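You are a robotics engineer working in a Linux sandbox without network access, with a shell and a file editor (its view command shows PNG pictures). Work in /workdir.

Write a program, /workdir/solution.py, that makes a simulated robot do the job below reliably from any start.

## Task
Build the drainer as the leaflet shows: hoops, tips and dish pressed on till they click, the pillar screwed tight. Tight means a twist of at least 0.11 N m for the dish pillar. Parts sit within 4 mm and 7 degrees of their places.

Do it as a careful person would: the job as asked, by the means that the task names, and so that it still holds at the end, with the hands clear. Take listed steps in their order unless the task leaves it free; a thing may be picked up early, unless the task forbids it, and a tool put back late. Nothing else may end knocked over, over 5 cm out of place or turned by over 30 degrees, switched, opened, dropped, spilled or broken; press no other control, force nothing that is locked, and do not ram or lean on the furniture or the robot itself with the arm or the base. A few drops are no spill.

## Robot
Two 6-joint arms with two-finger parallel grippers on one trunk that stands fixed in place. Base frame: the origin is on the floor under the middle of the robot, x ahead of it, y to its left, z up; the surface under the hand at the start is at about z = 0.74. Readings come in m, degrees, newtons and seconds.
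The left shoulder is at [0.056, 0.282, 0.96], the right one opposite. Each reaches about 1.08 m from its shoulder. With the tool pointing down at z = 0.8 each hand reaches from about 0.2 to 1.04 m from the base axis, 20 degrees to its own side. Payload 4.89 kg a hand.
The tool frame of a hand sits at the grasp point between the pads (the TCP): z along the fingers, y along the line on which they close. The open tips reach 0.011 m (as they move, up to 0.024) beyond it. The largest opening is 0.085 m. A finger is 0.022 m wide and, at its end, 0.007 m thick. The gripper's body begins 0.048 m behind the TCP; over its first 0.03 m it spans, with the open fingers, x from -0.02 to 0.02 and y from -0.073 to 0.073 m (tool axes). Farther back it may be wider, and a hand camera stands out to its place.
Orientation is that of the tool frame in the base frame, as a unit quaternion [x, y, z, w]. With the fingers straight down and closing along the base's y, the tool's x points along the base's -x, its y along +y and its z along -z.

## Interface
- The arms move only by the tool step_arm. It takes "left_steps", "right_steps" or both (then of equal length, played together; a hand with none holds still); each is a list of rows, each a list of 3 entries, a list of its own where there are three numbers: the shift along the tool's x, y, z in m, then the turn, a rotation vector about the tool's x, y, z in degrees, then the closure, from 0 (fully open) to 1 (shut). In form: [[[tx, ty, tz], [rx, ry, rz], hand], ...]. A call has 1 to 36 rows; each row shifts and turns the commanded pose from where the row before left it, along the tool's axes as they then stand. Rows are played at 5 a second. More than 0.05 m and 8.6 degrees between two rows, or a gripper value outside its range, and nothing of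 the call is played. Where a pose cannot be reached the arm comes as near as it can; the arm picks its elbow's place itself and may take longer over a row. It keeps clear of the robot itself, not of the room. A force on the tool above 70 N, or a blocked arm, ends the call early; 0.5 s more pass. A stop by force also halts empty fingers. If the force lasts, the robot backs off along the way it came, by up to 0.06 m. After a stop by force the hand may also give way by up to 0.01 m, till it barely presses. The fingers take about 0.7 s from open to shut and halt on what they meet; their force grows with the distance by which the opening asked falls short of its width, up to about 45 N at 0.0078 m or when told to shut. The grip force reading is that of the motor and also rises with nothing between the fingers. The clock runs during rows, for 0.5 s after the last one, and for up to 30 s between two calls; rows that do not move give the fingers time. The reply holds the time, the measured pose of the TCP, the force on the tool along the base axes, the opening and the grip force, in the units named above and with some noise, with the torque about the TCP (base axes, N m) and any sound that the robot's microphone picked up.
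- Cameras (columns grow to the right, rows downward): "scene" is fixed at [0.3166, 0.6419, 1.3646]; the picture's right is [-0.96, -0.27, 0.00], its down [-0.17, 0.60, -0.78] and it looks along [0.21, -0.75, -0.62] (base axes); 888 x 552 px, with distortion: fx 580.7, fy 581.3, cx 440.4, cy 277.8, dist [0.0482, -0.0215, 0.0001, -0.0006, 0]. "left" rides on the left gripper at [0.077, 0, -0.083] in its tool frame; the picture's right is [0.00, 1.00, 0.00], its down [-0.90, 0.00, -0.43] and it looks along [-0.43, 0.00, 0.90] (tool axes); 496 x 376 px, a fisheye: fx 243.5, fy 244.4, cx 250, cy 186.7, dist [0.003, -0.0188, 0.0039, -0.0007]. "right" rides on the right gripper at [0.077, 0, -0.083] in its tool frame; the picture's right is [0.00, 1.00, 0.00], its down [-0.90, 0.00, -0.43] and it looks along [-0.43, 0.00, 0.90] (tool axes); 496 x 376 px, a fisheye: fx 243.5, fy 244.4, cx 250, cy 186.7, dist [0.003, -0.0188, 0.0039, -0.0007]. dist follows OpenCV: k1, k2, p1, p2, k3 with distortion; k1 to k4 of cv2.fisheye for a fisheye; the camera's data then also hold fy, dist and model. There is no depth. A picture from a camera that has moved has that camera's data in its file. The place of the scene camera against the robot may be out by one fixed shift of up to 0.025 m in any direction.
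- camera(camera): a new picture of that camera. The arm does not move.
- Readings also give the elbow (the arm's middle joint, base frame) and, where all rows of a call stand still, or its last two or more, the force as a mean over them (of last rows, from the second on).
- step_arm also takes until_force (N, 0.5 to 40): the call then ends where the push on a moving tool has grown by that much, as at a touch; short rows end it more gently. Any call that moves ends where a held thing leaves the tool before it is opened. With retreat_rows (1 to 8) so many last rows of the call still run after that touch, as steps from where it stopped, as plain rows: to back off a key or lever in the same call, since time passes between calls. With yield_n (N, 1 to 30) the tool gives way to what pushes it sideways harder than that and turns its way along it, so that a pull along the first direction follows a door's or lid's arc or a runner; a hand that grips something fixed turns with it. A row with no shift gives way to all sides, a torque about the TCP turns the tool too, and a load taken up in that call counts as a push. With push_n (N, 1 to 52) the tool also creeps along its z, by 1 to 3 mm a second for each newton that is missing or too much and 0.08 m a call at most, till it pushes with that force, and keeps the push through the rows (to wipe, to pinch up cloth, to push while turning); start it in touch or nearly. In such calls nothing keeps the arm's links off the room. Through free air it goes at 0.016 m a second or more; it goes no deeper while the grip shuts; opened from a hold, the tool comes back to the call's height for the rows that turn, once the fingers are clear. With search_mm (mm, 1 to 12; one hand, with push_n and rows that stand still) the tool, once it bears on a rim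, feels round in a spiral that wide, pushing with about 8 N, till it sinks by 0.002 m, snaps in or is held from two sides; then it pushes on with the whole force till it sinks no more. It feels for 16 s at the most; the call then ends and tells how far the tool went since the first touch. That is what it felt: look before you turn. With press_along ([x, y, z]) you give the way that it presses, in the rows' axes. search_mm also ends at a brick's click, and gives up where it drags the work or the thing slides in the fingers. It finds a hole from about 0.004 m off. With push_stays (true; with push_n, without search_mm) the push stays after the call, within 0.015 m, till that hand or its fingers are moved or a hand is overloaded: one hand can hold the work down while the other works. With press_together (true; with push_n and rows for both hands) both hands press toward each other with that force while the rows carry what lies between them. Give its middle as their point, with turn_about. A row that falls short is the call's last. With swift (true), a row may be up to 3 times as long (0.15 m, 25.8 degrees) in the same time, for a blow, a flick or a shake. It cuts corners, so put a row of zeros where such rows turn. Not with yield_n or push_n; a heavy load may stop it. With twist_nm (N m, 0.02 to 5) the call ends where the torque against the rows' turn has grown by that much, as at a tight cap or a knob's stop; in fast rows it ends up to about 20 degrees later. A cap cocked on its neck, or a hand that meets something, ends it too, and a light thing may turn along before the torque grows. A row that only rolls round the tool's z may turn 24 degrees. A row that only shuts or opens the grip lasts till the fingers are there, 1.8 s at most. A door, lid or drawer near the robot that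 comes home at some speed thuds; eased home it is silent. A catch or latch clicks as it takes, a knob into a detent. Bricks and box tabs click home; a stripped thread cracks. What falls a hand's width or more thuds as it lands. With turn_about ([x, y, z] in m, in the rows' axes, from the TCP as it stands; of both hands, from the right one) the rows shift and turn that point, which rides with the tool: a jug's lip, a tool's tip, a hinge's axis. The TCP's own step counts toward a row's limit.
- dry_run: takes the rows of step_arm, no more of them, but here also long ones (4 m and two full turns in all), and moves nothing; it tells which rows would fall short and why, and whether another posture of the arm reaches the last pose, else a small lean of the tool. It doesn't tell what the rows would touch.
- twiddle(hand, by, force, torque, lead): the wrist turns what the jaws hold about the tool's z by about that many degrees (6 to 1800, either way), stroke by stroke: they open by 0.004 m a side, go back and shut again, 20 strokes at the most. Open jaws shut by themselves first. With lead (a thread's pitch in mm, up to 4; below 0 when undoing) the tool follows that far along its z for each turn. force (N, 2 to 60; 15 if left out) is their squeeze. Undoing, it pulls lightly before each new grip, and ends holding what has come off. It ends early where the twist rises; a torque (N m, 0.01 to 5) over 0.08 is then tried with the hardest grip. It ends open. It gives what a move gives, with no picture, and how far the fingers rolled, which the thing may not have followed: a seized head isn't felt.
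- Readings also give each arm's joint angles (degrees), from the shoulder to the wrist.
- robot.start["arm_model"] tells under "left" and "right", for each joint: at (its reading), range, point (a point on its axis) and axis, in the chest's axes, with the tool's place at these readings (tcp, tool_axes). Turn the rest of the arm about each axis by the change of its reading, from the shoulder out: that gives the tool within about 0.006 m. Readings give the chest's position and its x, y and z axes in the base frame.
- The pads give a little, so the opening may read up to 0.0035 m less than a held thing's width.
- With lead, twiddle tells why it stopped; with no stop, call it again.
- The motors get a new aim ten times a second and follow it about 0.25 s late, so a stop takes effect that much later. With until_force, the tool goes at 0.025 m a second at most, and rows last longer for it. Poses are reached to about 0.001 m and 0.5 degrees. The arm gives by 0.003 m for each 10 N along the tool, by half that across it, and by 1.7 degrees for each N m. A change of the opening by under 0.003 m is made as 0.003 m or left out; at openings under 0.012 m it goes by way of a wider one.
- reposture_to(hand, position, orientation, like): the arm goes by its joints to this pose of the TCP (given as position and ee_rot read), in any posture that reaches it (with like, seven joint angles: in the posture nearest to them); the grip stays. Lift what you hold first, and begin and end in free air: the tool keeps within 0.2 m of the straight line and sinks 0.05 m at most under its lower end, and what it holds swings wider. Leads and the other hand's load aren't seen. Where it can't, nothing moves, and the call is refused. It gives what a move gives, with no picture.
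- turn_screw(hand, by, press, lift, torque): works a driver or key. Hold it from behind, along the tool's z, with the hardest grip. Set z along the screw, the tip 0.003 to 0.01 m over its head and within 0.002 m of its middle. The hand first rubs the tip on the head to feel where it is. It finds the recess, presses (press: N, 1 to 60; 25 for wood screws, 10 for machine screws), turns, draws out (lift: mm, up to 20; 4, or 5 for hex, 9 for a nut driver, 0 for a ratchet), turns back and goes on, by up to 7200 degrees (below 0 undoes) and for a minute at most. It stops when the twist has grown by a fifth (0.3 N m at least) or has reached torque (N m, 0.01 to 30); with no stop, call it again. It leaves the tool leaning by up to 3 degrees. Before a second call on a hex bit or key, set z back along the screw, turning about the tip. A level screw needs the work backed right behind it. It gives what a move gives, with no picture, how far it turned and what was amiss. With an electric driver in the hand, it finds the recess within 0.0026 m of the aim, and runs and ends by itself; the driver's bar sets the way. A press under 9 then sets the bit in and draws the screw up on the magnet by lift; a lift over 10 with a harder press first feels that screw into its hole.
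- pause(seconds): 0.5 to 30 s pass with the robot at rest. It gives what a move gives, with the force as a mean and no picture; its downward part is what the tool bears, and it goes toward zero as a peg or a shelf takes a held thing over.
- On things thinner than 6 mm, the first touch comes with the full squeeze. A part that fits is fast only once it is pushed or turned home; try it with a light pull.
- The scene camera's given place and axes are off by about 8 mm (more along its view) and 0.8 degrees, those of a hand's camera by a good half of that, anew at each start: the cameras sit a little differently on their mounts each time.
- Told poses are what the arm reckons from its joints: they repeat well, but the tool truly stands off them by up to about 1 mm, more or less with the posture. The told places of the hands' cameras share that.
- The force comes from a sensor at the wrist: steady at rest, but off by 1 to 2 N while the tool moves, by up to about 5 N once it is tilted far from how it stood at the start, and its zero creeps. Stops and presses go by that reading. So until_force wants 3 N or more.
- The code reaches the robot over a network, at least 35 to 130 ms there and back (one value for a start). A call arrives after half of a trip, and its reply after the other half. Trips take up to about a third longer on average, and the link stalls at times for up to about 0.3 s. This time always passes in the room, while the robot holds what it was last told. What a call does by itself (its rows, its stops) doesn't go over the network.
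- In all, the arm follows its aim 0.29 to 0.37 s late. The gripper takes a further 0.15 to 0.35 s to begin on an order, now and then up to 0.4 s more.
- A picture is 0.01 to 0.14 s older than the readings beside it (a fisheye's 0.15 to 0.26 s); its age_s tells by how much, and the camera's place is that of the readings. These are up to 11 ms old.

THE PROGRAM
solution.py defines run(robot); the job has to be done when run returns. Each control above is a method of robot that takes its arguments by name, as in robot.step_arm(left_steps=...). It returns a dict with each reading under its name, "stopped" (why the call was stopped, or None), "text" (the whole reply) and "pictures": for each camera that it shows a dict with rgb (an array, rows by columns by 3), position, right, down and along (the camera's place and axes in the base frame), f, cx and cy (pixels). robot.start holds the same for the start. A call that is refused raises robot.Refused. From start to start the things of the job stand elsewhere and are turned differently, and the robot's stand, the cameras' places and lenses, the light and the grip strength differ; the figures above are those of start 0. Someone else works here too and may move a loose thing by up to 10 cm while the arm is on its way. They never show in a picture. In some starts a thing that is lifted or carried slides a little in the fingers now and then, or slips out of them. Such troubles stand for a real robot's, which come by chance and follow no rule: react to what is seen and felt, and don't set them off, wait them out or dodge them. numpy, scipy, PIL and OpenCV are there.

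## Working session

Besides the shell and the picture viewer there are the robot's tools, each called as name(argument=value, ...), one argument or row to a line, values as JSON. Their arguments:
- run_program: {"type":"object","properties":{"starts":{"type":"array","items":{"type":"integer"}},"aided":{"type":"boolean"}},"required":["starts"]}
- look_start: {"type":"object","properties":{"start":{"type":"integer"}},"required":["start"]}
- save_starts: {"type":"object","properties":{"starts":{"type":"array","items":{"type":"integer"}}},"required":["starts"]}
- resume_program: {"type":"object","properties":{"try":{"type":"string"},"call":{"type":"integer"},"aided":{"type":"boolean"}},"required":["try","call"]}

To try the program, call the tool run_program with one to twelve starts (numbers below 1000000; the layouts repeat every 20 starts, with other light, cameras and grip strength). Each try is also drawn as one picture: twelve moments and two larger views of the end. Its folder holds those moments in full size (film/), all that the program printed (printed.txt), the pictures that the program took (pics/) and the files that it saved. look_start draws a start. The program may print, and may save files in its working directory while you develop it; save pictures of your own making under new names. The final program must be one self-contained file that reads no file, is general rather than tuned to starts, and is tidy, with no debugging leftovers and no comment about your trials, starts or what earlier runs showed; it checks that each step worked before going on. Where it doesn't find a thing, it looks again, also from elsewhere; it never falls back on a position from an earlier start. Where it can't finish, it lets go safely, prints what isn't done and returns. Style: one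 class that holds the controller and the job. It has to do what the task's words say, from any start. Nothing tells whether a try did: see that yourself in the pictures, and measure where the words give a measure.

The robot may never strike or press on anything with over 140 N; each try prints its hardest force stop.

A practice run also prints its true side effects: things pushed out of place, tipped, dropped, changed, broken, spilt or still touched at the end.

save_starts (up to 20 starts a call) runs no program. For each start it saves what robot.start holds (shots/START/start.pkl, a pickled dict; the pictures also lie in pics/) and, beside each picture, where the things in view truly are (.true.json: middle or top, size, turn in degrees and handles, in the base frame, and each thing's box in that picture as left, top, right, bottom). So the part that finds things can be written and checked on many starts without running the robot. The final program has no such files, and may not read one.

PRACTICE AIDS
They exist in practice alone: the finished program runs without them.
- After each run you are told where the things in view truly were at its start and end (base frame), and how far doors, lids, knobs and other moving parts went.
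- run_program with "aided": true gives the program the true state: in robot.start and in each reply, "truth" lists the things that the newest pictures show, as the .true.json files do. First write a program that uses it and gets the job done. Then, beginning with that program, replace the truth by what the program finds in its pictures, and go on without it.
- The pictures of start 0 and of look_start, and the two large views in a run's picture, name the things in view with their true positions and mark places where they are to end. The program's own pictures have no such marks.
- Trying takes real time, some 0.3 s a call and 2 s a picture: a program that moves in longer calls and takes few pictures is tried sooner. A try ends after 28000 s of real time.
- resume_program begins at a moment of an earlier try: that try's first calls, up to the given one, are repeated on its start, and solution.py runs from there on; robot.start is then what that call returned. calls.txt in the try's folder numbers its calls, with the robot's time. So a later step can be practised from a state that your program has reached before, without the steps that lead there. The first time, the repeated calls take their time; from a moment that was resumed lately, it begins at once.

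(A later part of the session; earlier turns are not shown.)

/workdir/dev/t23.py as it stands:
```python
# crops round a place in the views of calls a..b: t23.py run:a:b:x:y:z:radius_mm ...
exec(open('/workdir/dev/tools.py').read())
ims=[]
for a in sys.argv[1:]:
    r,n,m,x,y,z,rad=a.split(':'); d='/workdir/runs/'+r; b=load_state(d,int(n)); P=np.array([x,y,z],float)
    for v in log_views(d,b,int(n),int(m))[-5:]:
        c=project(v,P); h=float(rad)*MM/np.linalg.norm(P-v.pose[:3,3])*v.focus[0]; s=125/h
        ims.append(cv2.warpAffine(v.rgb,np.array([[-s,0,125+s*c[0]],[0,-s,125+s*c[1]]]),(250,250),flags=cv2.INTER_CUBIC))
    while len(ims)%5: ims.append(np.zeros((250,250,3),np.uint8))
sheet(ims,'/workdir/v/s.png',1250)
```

View /workdir/v/s.png

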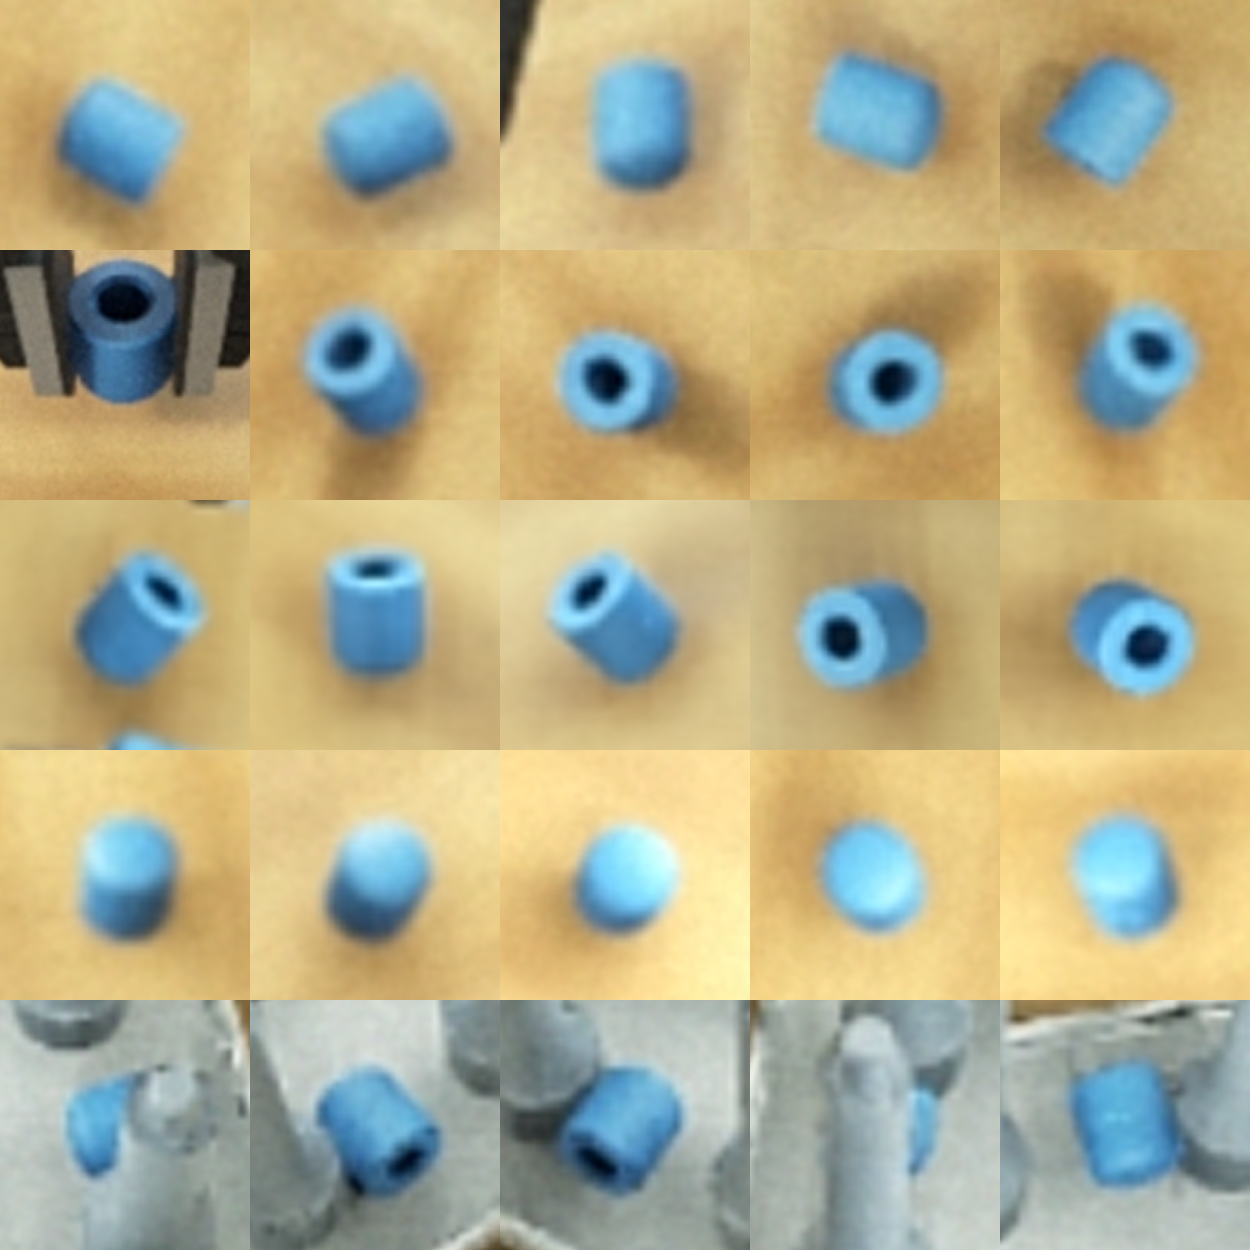

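```bash
cd /workdir; L(){ awk -v a=$2 -v b=$3 '/== checkpoint/{n=$3} n>=a&&n<=b' runs/013_start$1/log.txt | grep -v "   tray\|confirm .* 0\.[6789].* 0. *\]" | cut -c1-150 | head -$4; }; L 85 335 335 14; L 96 525 525 14;  L 89 243 243 14; L 80 551 551 8; L 80 352 382 30
python dev/t23.py 013_start85:335:346:0.544:-0.047:0.761:70 013_start85:397:408:0.541:0.035:0.758:70 013_start96:525:536:0.596:-0.046:0.761:70 013_start96:590:601:0.554:0.051:0.758:70 013_start84:411:422:0.634:-0.032:0.762:70
```

```text
== checkpoint 335
search [ 0.522 -0.07 ] {'peg': 1}
      tumbled peg 0.46 [ 0.6014 -0.074   0.7557] [ 0.08 -0.99 -0.07] -2.7
      tumbled peg 0.42 [ 0.603  -0.0756  0.7649] [ 0.02 -0.97 -0.25] -2.9
      tumbled peg 0.46 [ 0.6014 -0.074   0.7557] [ 0.08 -0.99 -0.07] -2.7
      tumbled peg 0.42 [ 0.603  -0.0756  0.7649] [ 0.02 -0.97 -0.25] -2.9
search [ 0.489 -0.02 ] {'peg': 1}
      tumbled peg 0.43 [ 0.5987 -0.0815  0.7931] [ 0.04 -0.88 -0.48] -2.2
      tumbled peg 0.33 [ 0.5959 -0.129   0.7555] [0.19 0.86 0.48] -2.2
      tumbled peg 0.34 [ 0.5983 -0.1291  0.743 ] [-0.    0.44  0.9 ] -2.5
      tumbled peg 0.34 [ 0.5952 -0.141   0.7502] [0.11 0.74 0.67] -2.2
      tumbled peg 0.36 [ 0.5557 -0.0409  0.7478] [0.05 0.03 1.  ] -1.0
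      tumbled peg 0.43 [ 0.5987 -0.0815  0.7931] [ 0.04 -0.88 -0.48] -2.2
      tumbled peg 0.33 [ 0.5959 -0.129   0.7555] [0.19 0.86 0.48] -2.2
== checkpoint 525
search [ 0.573 -0.014] {'peg': 1}
      tumbled peg 0.44 [0.5502 0.0209 0.7588] [-0.01  1.   -0.02] -2.1
      tumbled peg 0.35 [0.5365 0.0829 0.7718] [ 0.17 -0.98 -0.14] 2.6
      tumbled peg 0.17 [ 0.7068 -0.1985  0.7409] [-0.47  0.46  0.75] -7.5
      tumbled peg 0.04 [ 0.6954 -0.2048  0.7422] [-0.34  0.57  0.75] -6.2
      tumbled peg 0.01 [ 0.7449 -0.1058  0.7555] [ 0.85 -0.53  0.  ] 0.7
      tumbled peg 0.44 [0.5502 0.0209 0.7588] [-0.01  1.   -0.02] -2.1
      tumbled peg 0.35 [0.5365 0.0829 0.7718] [ 0.17 -0.98 -0.14] 2.6
      tumbled peg 0.17 [ 0.7068 -0.1985  0.7409] [-0.47  0.46  0.75] -7.5
      tumbled peg 0.04 [ 0.6954 -0.2048  0.7422] [-0.34  0.57  0.75] -6.2
      tumbled peg 0.01 [ 0.7449 -0.1058  0.7555] [ 0.85 -0.53  0.  ] 0.7
search [ 0.539 -0.02 ] {'peg': 1}
      tumbled peg 0.51 [0.5555 0.0042 0.7556] [-0.1   0.99  0.04] -2.2
== checkpoint 243
search [ 0.53  -0.132] {'pillar': 1}
      tumbled pillar 0.35 [ 0.5956 -0.0836  0.755 ] [-0.   -0.66  0.75] -2.1
      tumbled pillar 0.34 [ 0.5977 -0.0935  0.759 ] [-0.21  0.41  0.89] -0.2
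      tumbled pillar 0.33 [ 0.6062 -0.0911  0.7624] [-0.65  0.33  0.69] 1.2
      tumbled pillar 0.3 [ 0.6045 -0.1014  0.7531] [-0.38  0.48  0.79] -4.4
      tumbled pillar 0.34 [ 0.5937 -0.0779  0.7773] [ 0.11 -0.92 -0.37] 0.3
      tumbled pillar 0.35 [ 0.5956 -0.0836  0.755 ] [-0.   -0.66  0.75] -2.1
      tumbled pillar 0.34 [ 0.5977 -0.0935  0.759 ] [-0.21  0.41  0.89] -0.2
      tumbled pillar 0.33 [ 0.6062 -0.0911  0.7624] [-0.65  0.33  0.69] 1.2
      tumbled pillar 0.3 [ 0.6045 -0.1014  0.7531] [-0.38  0.48  0.79] -4.4
      tumbled pillar 0.34 [ 0.5937 -0.0779  0.7773] [ 0.11 -0.92 -0.37] 0.3
search [ 0.49 -0.02] {'pillar': 1}
      tumbled pillar 0.42 [ 0.6008 -0.0783  0.7699] [ 0.05 -0.94 -0.34] -4.2
== checkpoint 551
search [ 0.524 -0.07 ] {'tip': 1}
   confirm dish 0.98 601 [-0.  0. -0.]
search [ 0.49 -0.02] {'tip': 1}
   confirm dish 0.97 552 [0.  0.1 0.1]
      tumbled tip 0.37 [ 0.6785 -0.1489  0.7914] [-0.36  0.57  0.74] -3.1
      tumbled tip 0.23 [ 0.6629 -0.1481  0.7983] [ 0.86  0.45 -0.24] -8.7
      tumbled tip 0.28 [ 0.6846 -0.143   0.7635] [-0.78  0.6  -0.21] -2.6
== checkpoint 352
search [ 0.53  -0.133] {'dish': 1}
      tumbled dish 0.98 [ 0.4797 -0.1623  0.7739] [ 0.27  0.17 -0.95] -1.4
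      tumbled dish 0.98 [ 0.4805 -0.1626  0.774 ] [ 0.23  0.18 -0.96] -1.1
      tumbled dish 0.94 [ 0.4909 -0.1554  0.7343] [-0.27 -0.17  0.95] -10.0
      tumbled dish 0.94 [ 0.4802 -0.1596  0.7742] [ 0.24  0.03 -0.97] -1.5
      tumbled dish 0.95 [ 0.4798 -0.1639  0.7734] [ 0.27  0.24 -0.93] -2.7
  part dish [ 0.481 -0.163  0.774] 0.93 tilt 163
== checkpoint 363
   direct inf
   aside 20.8 22.5
   aside 65.2 66.9
   aside inf inf
   aside 119.3 121.0
pick dish left [ 0.481 -0.163  0.774] yaw 38 to -89 lean 43 45 w 57 69 3.5 cost 20.8 t 790.0
   confirm dish 0.93 191 [-0.6 -0.1  0.1]
Mishap: the fingers met something beside the dish
== checkpoint 367
search [ 0.483 -0.161] {}
      tumbled dish 0.98 [ 0.4806 -0.1612  0.7737] [ 0.27  0.16 -0.95] -1.8
      tumbled dish 0.98 [ 0.4806 -0.1612  0.7737] [ 0.27  0.16 -0.95] -1.7
      tumbled dish 0.98 [ 0.4801 -0.1612  0.7736] [ 0.29  0.17 -0.94] -2.1
      tumbled dish 0.98 [ 0.4821 -0.159   0.7739] [ 0.21  0.07 -0.98] -1.3
      tumbled dish 0.83 [ 0.4891 -0.1594  0.7749] [-0.12  0.08 -0.99] -2.2
  part dish [ 0.48  -0.161  0.774] 0.93 tilt 160
== checkpoint 379
   direct inf
   aside 56.5 58.2
   aside inf inf
   aside inf inf
```

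View /workdir/v/s.png

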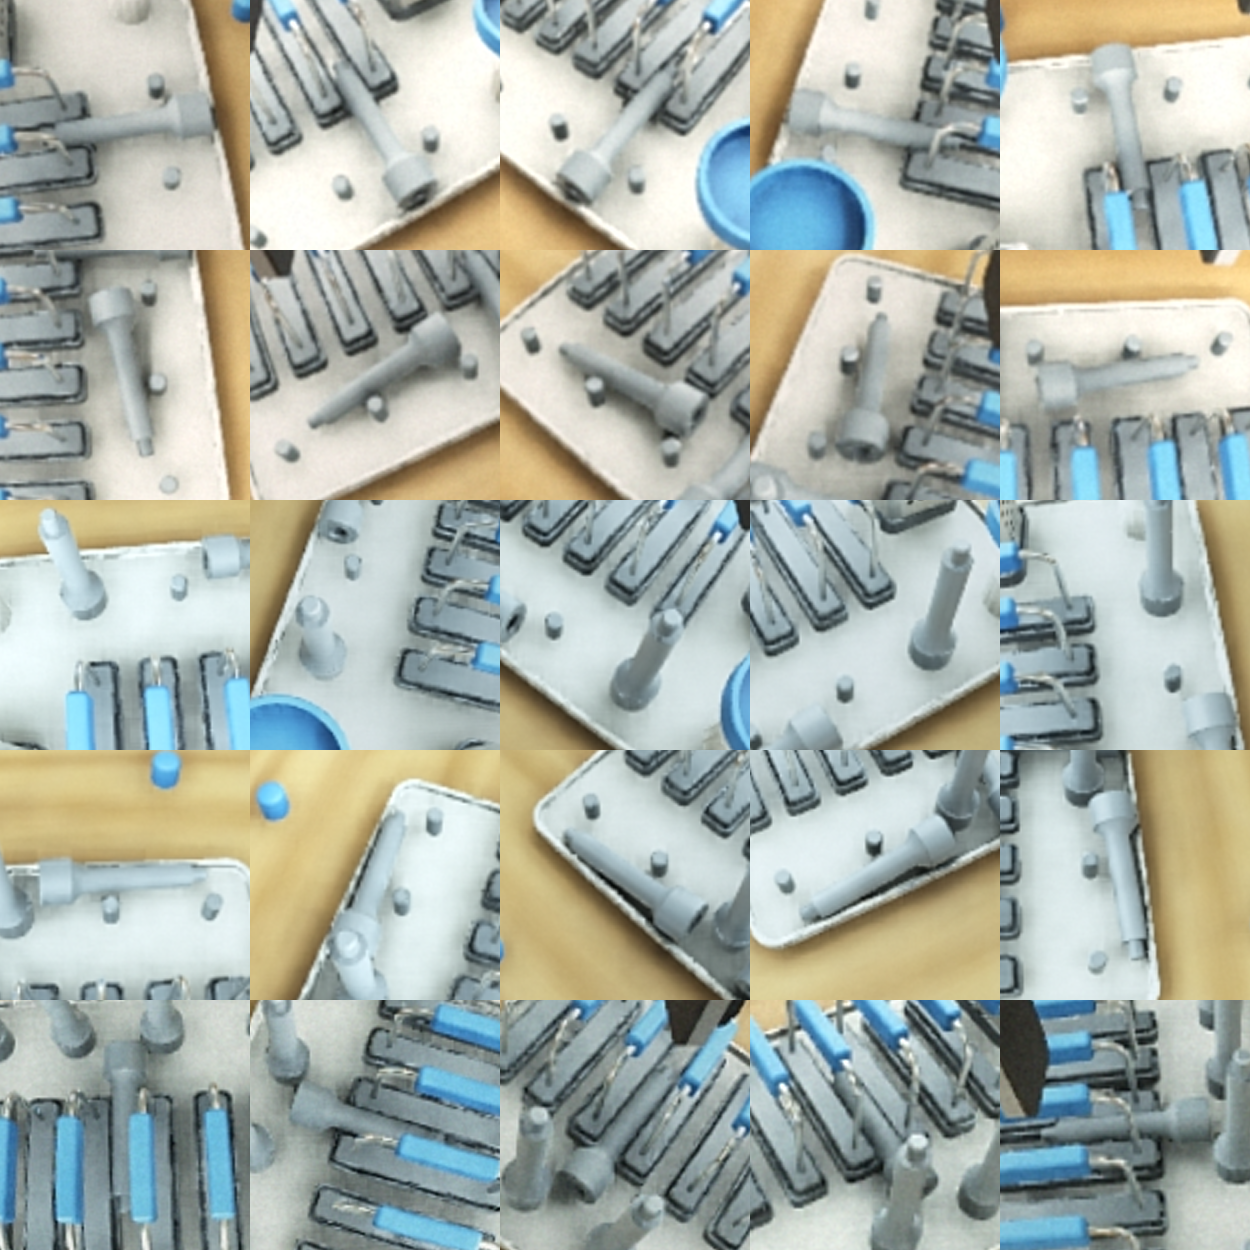

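```bash
cd /workdir/dev; ls; wc -l p*.py; cat mk.sh; cat p1_geometry.py
```

```text
ba.py
base.py
cal0.pkl
cal4.pkl
calls.py
drops.pkl
drops.py
e1.py
e2.py
e3.py
e4.py
geo0.py
inj.py
inj2.py
m1.py
m2.py
m3.py
m4.py
m5.py
mk.sh
old_p5.txt
p1_geometry.py
p2_kit.py
p3_vision.py
p4_room.py
p5_robot.py
parts4.pkl
rec.py
show.py
sub.py
t1.py
t10.py
t11.py
t12.py
t13.py
t14.py
t15.py
t16.py
t17.py
t18.py
t19.py
t2.py
t20.py
t21.py
t22.py
t23.py
t3.py
t4.py
t5.py
t6.py
t7.py
t8.py
t9.py
tools.py
  217 p1_geometry.py
   85 p2_kit.py
  497 p3_vision.py
  250 p4_room.py
  657 p5_robot.py
 1706 total
#!/bin/bash
# mk.sh dev|final [extra files]
cd /workdir/dev
if [ "$1" = final ]; then cat p1_geometry.py p2_kit.py p3_vision.py p4_room.py p5_robot.py | grep -v '#dev$' > ../solution.py
else shift; cat p1_geometry.py p2_kit.py p3_vision.py p4_room.py p5_robot.py rec.py "$@" > ../solution.py; fi
python -m py_compile ../solution.py && wc -l ../solution.py
from functools import cache
from itertools import product
from types import SimpleNamespace as Record

import cv2
import numpy as np
from scipy import ndimage
from scipy.spatial import ConvexHull, KDTree
from scipy.spatial.transform import Rotation

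MM = 0.001
TABLE = 0.74
UP = np.array([0.0, 0.0, 1.0])
HANDS = ("left", "right")


# ---------------------------------------------------------------- poses (4 x 4 matrices)

def shift(x=0.0, y=0.0, z=0.0):
    pose = np.eye(4)
    pose[:3, 3] = x, y, z
    return pose


def turn(x=0.0, y=0.0, z=0.0):
    """The pose turned by this rotation vector, in degrees."""
    pose = np.eye(4)
    pose[:3, :3] = cv2.Rodrigues(np.radians([x, y, z]))[0]
    return pose


def inverse(pose):
    return np.linalg.inv(pose)


def apply(pose, points):
    return np.asarray(points) @ pose[:3, :3].T + pose[:3, 3]


def nudged(pose, step):
    """The pose shifted by step[:3] and turned about its origin by step[3:], in the outer axes."""
    out = turn(*step[3:]) @ pose
    out[:3, 3] = pose[:3, 3] + step[:3]
    return out


def about(point, pose):
    """The same turn, but about this point."""
    return shift(*point) @ pose @ shift(*-np.asarray(point))


def upright(pose):
    return pose[2, 2] > 0.9


def leans(tool):
    return bool(tool[2, 2] > -0.99)


def standing(pose):
    """Whether a part stands on the table itself."""
    return pose[2, 2] > 0.999 and abs(pose[2, 3] - TABLE) < 0.001


def levelled(pose):
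    """The same place and heading, but flat on the table."""
    return shift(*pose[:2, 3], TABLE) @ turn(z=heading(pose[:3, 0]))


def rotation_vector(pose):
    return Rotation.from_matrix(pose[:3, :3]).as_rotvec(degrees=True)


def gap(a, b):
    """Distance and angle between two poses."""
    return np.linalg.norm(a[:3, 3] - b[:3, 3]), np.linalg.norm(rotation_vector(inverse(a) @ b))


def heading(vector):
    return np.degrees(np.arctan2(vector[1], vector[0]))


def wrapped(angle, period=360.0):
    return (angle + period / 2) % period - period / 2


def unit(vectors):
    return vectors / (np.linalg.norm(vectors, axis=-1, keepdims=True) + 1e-12)


def pointing_down(x, y, z, yaw=0.0):
    """Tool pose with the fingers down; at yaw 0 they close along y, the camera toward the robot."""
    return shift(x, y, z) @ turn(z=yaw) @ turn(y=180)


# ---------------------------------------------------------------- shapes made of convex solids

def outline(length, width, radius, z, centre=(0, 0), corner=4):
    """A rounded rectangle at height z (mm)."""
    points = []
    for quarter, (sx, sy) in enumerate([(1, 1), (-1, 1), (-1, -1), (1, -1)]):
        for angle in np.radians(90 * quarter + np.linspace(0, 90, corner)):
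            points.append([centre[0] + sx * (length / 2 - radius) + radius * np.cos(angle),
                           centre[1] + sy * (width / 2 - radius) + radius * np.sin(angle), z])
    return np.array(points)


def block(length, width, radius, low, high, centre=(0, 0)):
    return np.vstack([outline(length, width, radius, z, centre) for z in (low, high)])


def lathe(profile, centre=(0, 0), sides=32):
    """The corners of a round solid with these (diameter, height) pairs (mm)."""
    angles = np.arange(sides) * 2 * np.pi / sides
    return np.array([[centre[0] + d / 2 * np.cos(a), centre[1] + d / 2 * np.sin(a), z]
                     for d, z in profile for a in angles])


def rod(start, end, diameter):
    start, way = np.array(start, float), np.subtract(end, start)
    swing = Rotation.align_vectors([way], [UP])[0]
    return start + swing.apply(lathe([(diameter, 0), (diameter, np.linalg.norm(way))], sides=8))


def fence(length, width, radius, wall, low, high, centre=(0, 0)):
    """The convex pieces of a wall round a rounded rectangle (mm)."""
    rings = [outline(length - 2 * d, width - 2 * d, max(radius - d, 0.3), z, centre, 3)
             for d in (0, wall) for z in (low, high)]
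    return [np.vstack([ring[[i - 1, i]] for ring in rings]) for i in range(len(rings[0]))]


def solid(corners, colour):
    """A convex solid from its corners in mm: its faces, and points spread along its edges."""
    corners = np.asarray(corners, float) * MM
    hull = ConvexHull(corners)
    normals = hull.equations[:, :3]
    edges = []
    for face, (triangle, others) in enumerate(zip(hull.simplices, hull.neighbors)):
        for k, other in enumerate(others):
            if other > face and normals[face] @ normals[other] < 1 - 1e-7:
                a, b = corners[np.delete(triangle, k)]
                length = np.linalg.norm(b - a)
                count = int(np.ceil(length / (2.5 * MM + length / 40)))
                edges += [np.r_[a + (b - a) * (i + 0.5) / count, (b - a) / length,
                                normals[face], normals[other], length / count] for i in range(count)]
    middle = (corners.min(0) + corners.max(0)) / 2
    return Record(corners=corners, colour=colour, edges=np.array(edges), middle=middle,
                  faces=np.unique(hull.equations.round(8), axis=0),
                  radius=np.linalg.norm(corners - middle, axis=1).max())


def shape(*pieces, allowance=()):
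    """A rigid thing from (corners, colour) pairs; allowance lists further pieces that only the hands keep clear of."""
    solids = [solid(*piece) for piece in pieces]
    corners = np.vstack([s.corners for s in solids])
    middle = (corners.min(0) + corners.max(0)) / 2
    return Record(solids=solids, allowance=[solid(piece, GREY) for piece in allowance], corners=corners, middle=middle,
                  radius=np.linalg.norm(corners - middle, axis=1).max(),
                  middles=np.array([s.middle for s in solids]), radii=np.array([s.radius for s in solids]),
                  edges=np.vstack([s.edges for s in solids]),
                  colours=np.concatenate([[s.colour] * len(s.edges) for s in solids]))


def outside(solids, points):
    """About how far each point is outside these solids (below zero inside)."""
    return np.min([(points @ s.faces[:, :3].T + s.faces[:, 3]).max(1) for s in solids], 0)


def cast(origin, rays, things):
    """Distance to, and colour of, what each unit ray meets first among the (shape, pose) pairs."""
    depth, colour = np.full(len(rays), np.inf), np.full(len(rays), WOOD)
    for body, pose in things:
        start, ways = apply(inverse(pose), origin), rays @ pose[:3, :3]
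        to = body.middle - start
        near = np.flatnonzero(to @ to - np.maximum(ways @ to, 0) ** 2 < body.radius ** 2)
        if not len(near):
            continue
        to = body.middles - start
        passes = ((to ** 2).sum(1) - body.radii ** 2)[:, None] < np.maximum(to @ ways[near].T, 0) ** 2
        for k in np.flatnonzero(passes.any(1)):
            piece, which = body.solids[k], near[passes[k]]
            slope = ways[which] @ piece.faces[:, :3].T + 1e-12
            reach = -(piece.faces[:, :3] @ start + piece.faces[:, 3]) / slope
            enter = np.where(slope < 0, reach, -np.inf).max(1)
            leave = np.where(slope > 0, reach, np.inf).min(1)
            hit = (enter < leave) & (enter > 0) & (enter < depth[which])
            depth[which[hit]], colour[which[hit]] = enter[hit], piece.colour
    return depth, colour


WOOD, BLUE, GREY, WHITE, FLOOR, STEEL, DARK, WIRE, ROBOT = range(9)
FULLY_OPEN = 0.0853


def finger_reach(opening):
    """How far the finger tips reach beyond the TCP at this opening."""
    return np.sqrt(0.0575 ** 2 - (opening / 2 - 0.0057) ** 2) - 0.033


def gripper_pieces(opening, margin=0.0):
    """The corners (mm, tool frame) of the convex pieces of a gripper, grown by a margin in mm."""
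    face, tip = opening / 2 / MM, finger_reach(opening) / MM
    swing = 0.8 * (1 - opening / FULLY_OPEN)
    knuckle = 30.6 + 31.5 * np.cos(swing) + 3.8 * np.sin(swing), -83.5 + 31.5 * np.sin(swing) - 3.8 * np.cos(swing)
    sections = [
        (11, [(face, tip), (face + 7.5, tip), (face + 14, tip - 19), (face + 14, tip - 40), (face, tip - 40)]),
        (14, [(face + 2, tip - 38), (face + 14, tip - 36), (face + 30, tip - 44), (knuckle[0] + 7, knuckle[1]),
              (knuckle[0], knuckle[1] - 7), (30, -90), (face + 2, tip - 50)]),
        (19.5, [(face + 1.5, tip - 41), (face + 8, tip - 38), (face + 14, tip - 44), (19, -82), (7, -74)])]
    pieces = [np.array([[x, side * y, z] for x in (-half, half) for y, z in section])
              for half, section in sections for side in (-1, 1)]
    pieces += [block(62, 84, 14, -100, -59), lathe([(78, -85), (84, -200)], sides=12),
               block(26, 34, 2, -118, -72, (-47, 0))]
    if margin:
        cube = margin * np.array([[x, y, z] for x in (-1, 1) for y in (-1, 1) for z in (-1, 1)])
        pieces = [(piece[:, None] + cube).reshape(-1, 3) for piece in pieces]
    return pieces
```

```bash
cd /workdir/dev; cat p2_kit.py
```

```text
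# ---------------------------------------------------------------- the kit (mm; origins at the foot, z up)

TRAY_FLOOR = 8.0
SLOTS = [(28.2, 122.0 - 33 * i) for i in range(6)]
PINS = [(-66.0, 118.0 - 56 * i) for i in range(4)]
CUP_SEAT = (50.3, -105.1)
STUD = (-60.1, -112.0)

TRAY = shape(
    (block(194, 291, 11, 3.5, TRAY_FLOOR), FLOOR),
    *[(piece, FLOOR) for piece in fence(197.8, 295.3, 13, 3, 3.5, 12.6)],
    *[(piece, GREY) for at in SLOTS for piece in fence(107, 23.2, 4, 3.3, TRAY_FLOOR, 12.5, at)],
    *[(piece, GREY) for piece in fence(63.4, 63.4, 9.3, 3.3, TRAY_FLOOR, 15.5, CUP_SEAT)],
    *[(lathe([(9, TRAY_FLOOR), (9, 22.5), (7.2, 23.5)], at, 24), GREY) for at in PINS],
    (lathe([(7, TRAY_FLOOR), (7, 19.4), (5, 20.4)], STUD, 16), STEEL),
    allowance=[piece for at in SLOTS for piece in fence(107, 23.2, 4, 3.3, 12.5, 16, at)])

SLEEVE = 64.2
WIRE_PATH = [(40, 0, 10), (40, 0, 51.8), (38.3, 0, 58), (33.8, 0, 62.6), (27.5, 0, SLEEVE), (22, 0, SLEEVE)]
CUP_MOUTH = (block(49, 49, 4, 79, 79.4), DARK)
CUP_FACES = [shape(CUP_MOUTH), shape((block(52, 52, 4, 0, 0.4), STEEL)),
             shape((block(0.4, 52, 0.1, 1, 78, (-27.5, 0)), STEEL))]
SHAPES = {
    "hoop": shape(
        (block(100, 16.4, 1.5, 0, 11.2), GREY), (block(13.5, 10.1, 2.8, -22.5, 22.5, (SLEEVE, 0))[:, ::-1], BLUE),
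        *[(rod(np.multiply(a, (side, 1, 1)), np.multiply(b, (side, 1, 1)), 4.2), WIRE)
          for side in (-1, 1) for a, b in zip(WIRE_PATH, WIRE_PATH[1:])]),
    "cup": shape(
        (block(55.4, 55.4, 6, 0, 79.3), STEEL), CUP_MOUTH,
        *[(apply(turn(z=yaw), rod((27.6, y, z), (27.8, y, z), 4.2)), DARK)
          for yaw in range(0, 360, 90) for y in (-13.6, -4.5, 4.5, 13.6) for z in (22.3, 64)]),
    "divider": shape(
        (block(47.6, 47.6, 4, 0, 4), BLUE), (block(47.6, 3, 0.3, 4, 73.5), BLUE), (block(3, 47.6, 0.3, 4, 73.5), BLUE),
        (lathe([(6, 73.5), (6, 79.7)], sides=12), BLUE), (lathe([(15.6, 79.7), (15.6, 92.5), (13.6, 93.5)]), BLUE)),
    "pillar": shape(
        (lathe([(29.4, 0), (29.4, 28.6), (18.9, 35)]), WHITE), (lathe([(18.9, 35), (18.9, 54.8)]), WHITE),
        (lathe([(8.6, 54.8), (8.6, 63.7), (7, 64.5)]), WHITE)),
    "dish": shape(
        (lathe([(27.6, 0), (27.6, 10)]), BLUE), (lathe([(27.6, 10), (56.8, 14.4), (56.8, 27.4), (55.4, 28.1)]), BLUE)),
    "peg": shape(
        (lathe([(25.4, 0), (25.4, 17.5), (14.6, 22.6)]), GREY), (lathe([(14.6, 22.6), (14, 84.5)]), GREY),
        (lathe([(8.4, 84.5), (8.4, 93.7), (7, 94.4)]), GREY)),
    "tip": shape((lathe([(18.8, 0), (18.8, 17), (16.4, 19.6), (10, 20.6)]), BLUE)),
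}


def bar(x, z, width, cost=0.0, rolls=None, level=False):
    """A place where a part can be pinched, along the part's z or else level; rolls name the sides of a flat one."""
    return Record(frame=shift(x * MM, 0, z * MM) @ turn(y=0 if level else -90), width=width * MM, cost=cost, rolls=rolls)


def part_kind(name, count, symmetry, width, hold, play, convincing, falls, bars, marks=None):
    """What is known of a kind of part.

    symmetry: the turn that leaves it alike (0 if round); width and hold: its width where the fingers take it,
    and the height of their tips; play: the gap to each finger on the way in; convincing: the least agreement
    with the pictures; falls: the turns that lay it down; bars: where else it can be taken; marks: the faces by
    which a mirroring part shows, one at a time."""
    body = SHAPES[name]
    return name, Record(shape=body, count=count, symmetry=symmetry, width=width * MM, hold=hold * MM, play=play * MM,
                        height=body.corners[:, 2].max(), convincing=convincing, bars=bars, marks=marks or [body],
                        fallen=[resting(body, turn(y=tilt) @ turn(z=roll)) for tilt, roll in falls])


def resting(body, attitude):
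    """The pose in which a body, so turned, just touches the plane z = 0, with its middle over the origin."""
    pose = attitude @ shift(*-body.middle)
    return shift(z=-apply(pose, body.corners)[:, 2].min()) @ pose


HOOP_BARS = [*[bar(x, z, 4, 2) for x in (-40, 40) for z in (22, 31, 40)],
             *[bar(x, SLEEVE, 10, 0, (0,), True) for x in (-12, 0, 12)],
             *[bar(x, 5.6, 16.4, 2, (0, 180), True) for x in (-40, 0, 40)],
             *[bar(x, 5.6, 11.2, 3, (-90, 90), True) for x in (-24, 0, 24)], bar(0, SLEEVE, 13.5, 3, (-90, 90), True)]
KINDS = dict([
    part_kind("hoop", 6, 180, 10, 52, 5, 0.5, [(93, 90)], HOOP_BARS),
    part_kind("cup", 1, 90, 55.4, 55, 7, 0.5, [(90, 0), (180, 0)],
              [bar(0, z, 55.4, 0, (0, 90, 180, 270)) for z in (20, 38, 56)], CUP_FACES),
    part_kind("divider", 1, 90, 15.6, 77, 6, 0.55, [(90, 0), (101.5, 45)], [bar(0, z, 15.6) for z in (87, 91, 95)]),
    part_kind("pillar", 1, 0, 18.9, 37, 6, 0.6, [(90, 0)], [bar(0, 13, 29.4), bar(0, 19, 29.4), bar(0, 47, 18.9, 1)]),
    part_kind("dish", 1, 0, 56.8, 10, 7, 0.62, [(180, 0), (75, 0), (45, 0)], [bar(0, 21, 56.8), bar(0, 10, 56.8, 2)]),
    part_kind("peg", 4, 0, 14.2, 57, 7, 0.5, [(95, 0)], [bar(0, z, 14.4) for z in (42, 56, 70)]),
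    part_kind("tip", 4, 0, 18.8, 3.5, 6, 0.65, [(90, 0)], [bar(0, z, 18.8) for z in (3, 10, 14, 18)])])
```

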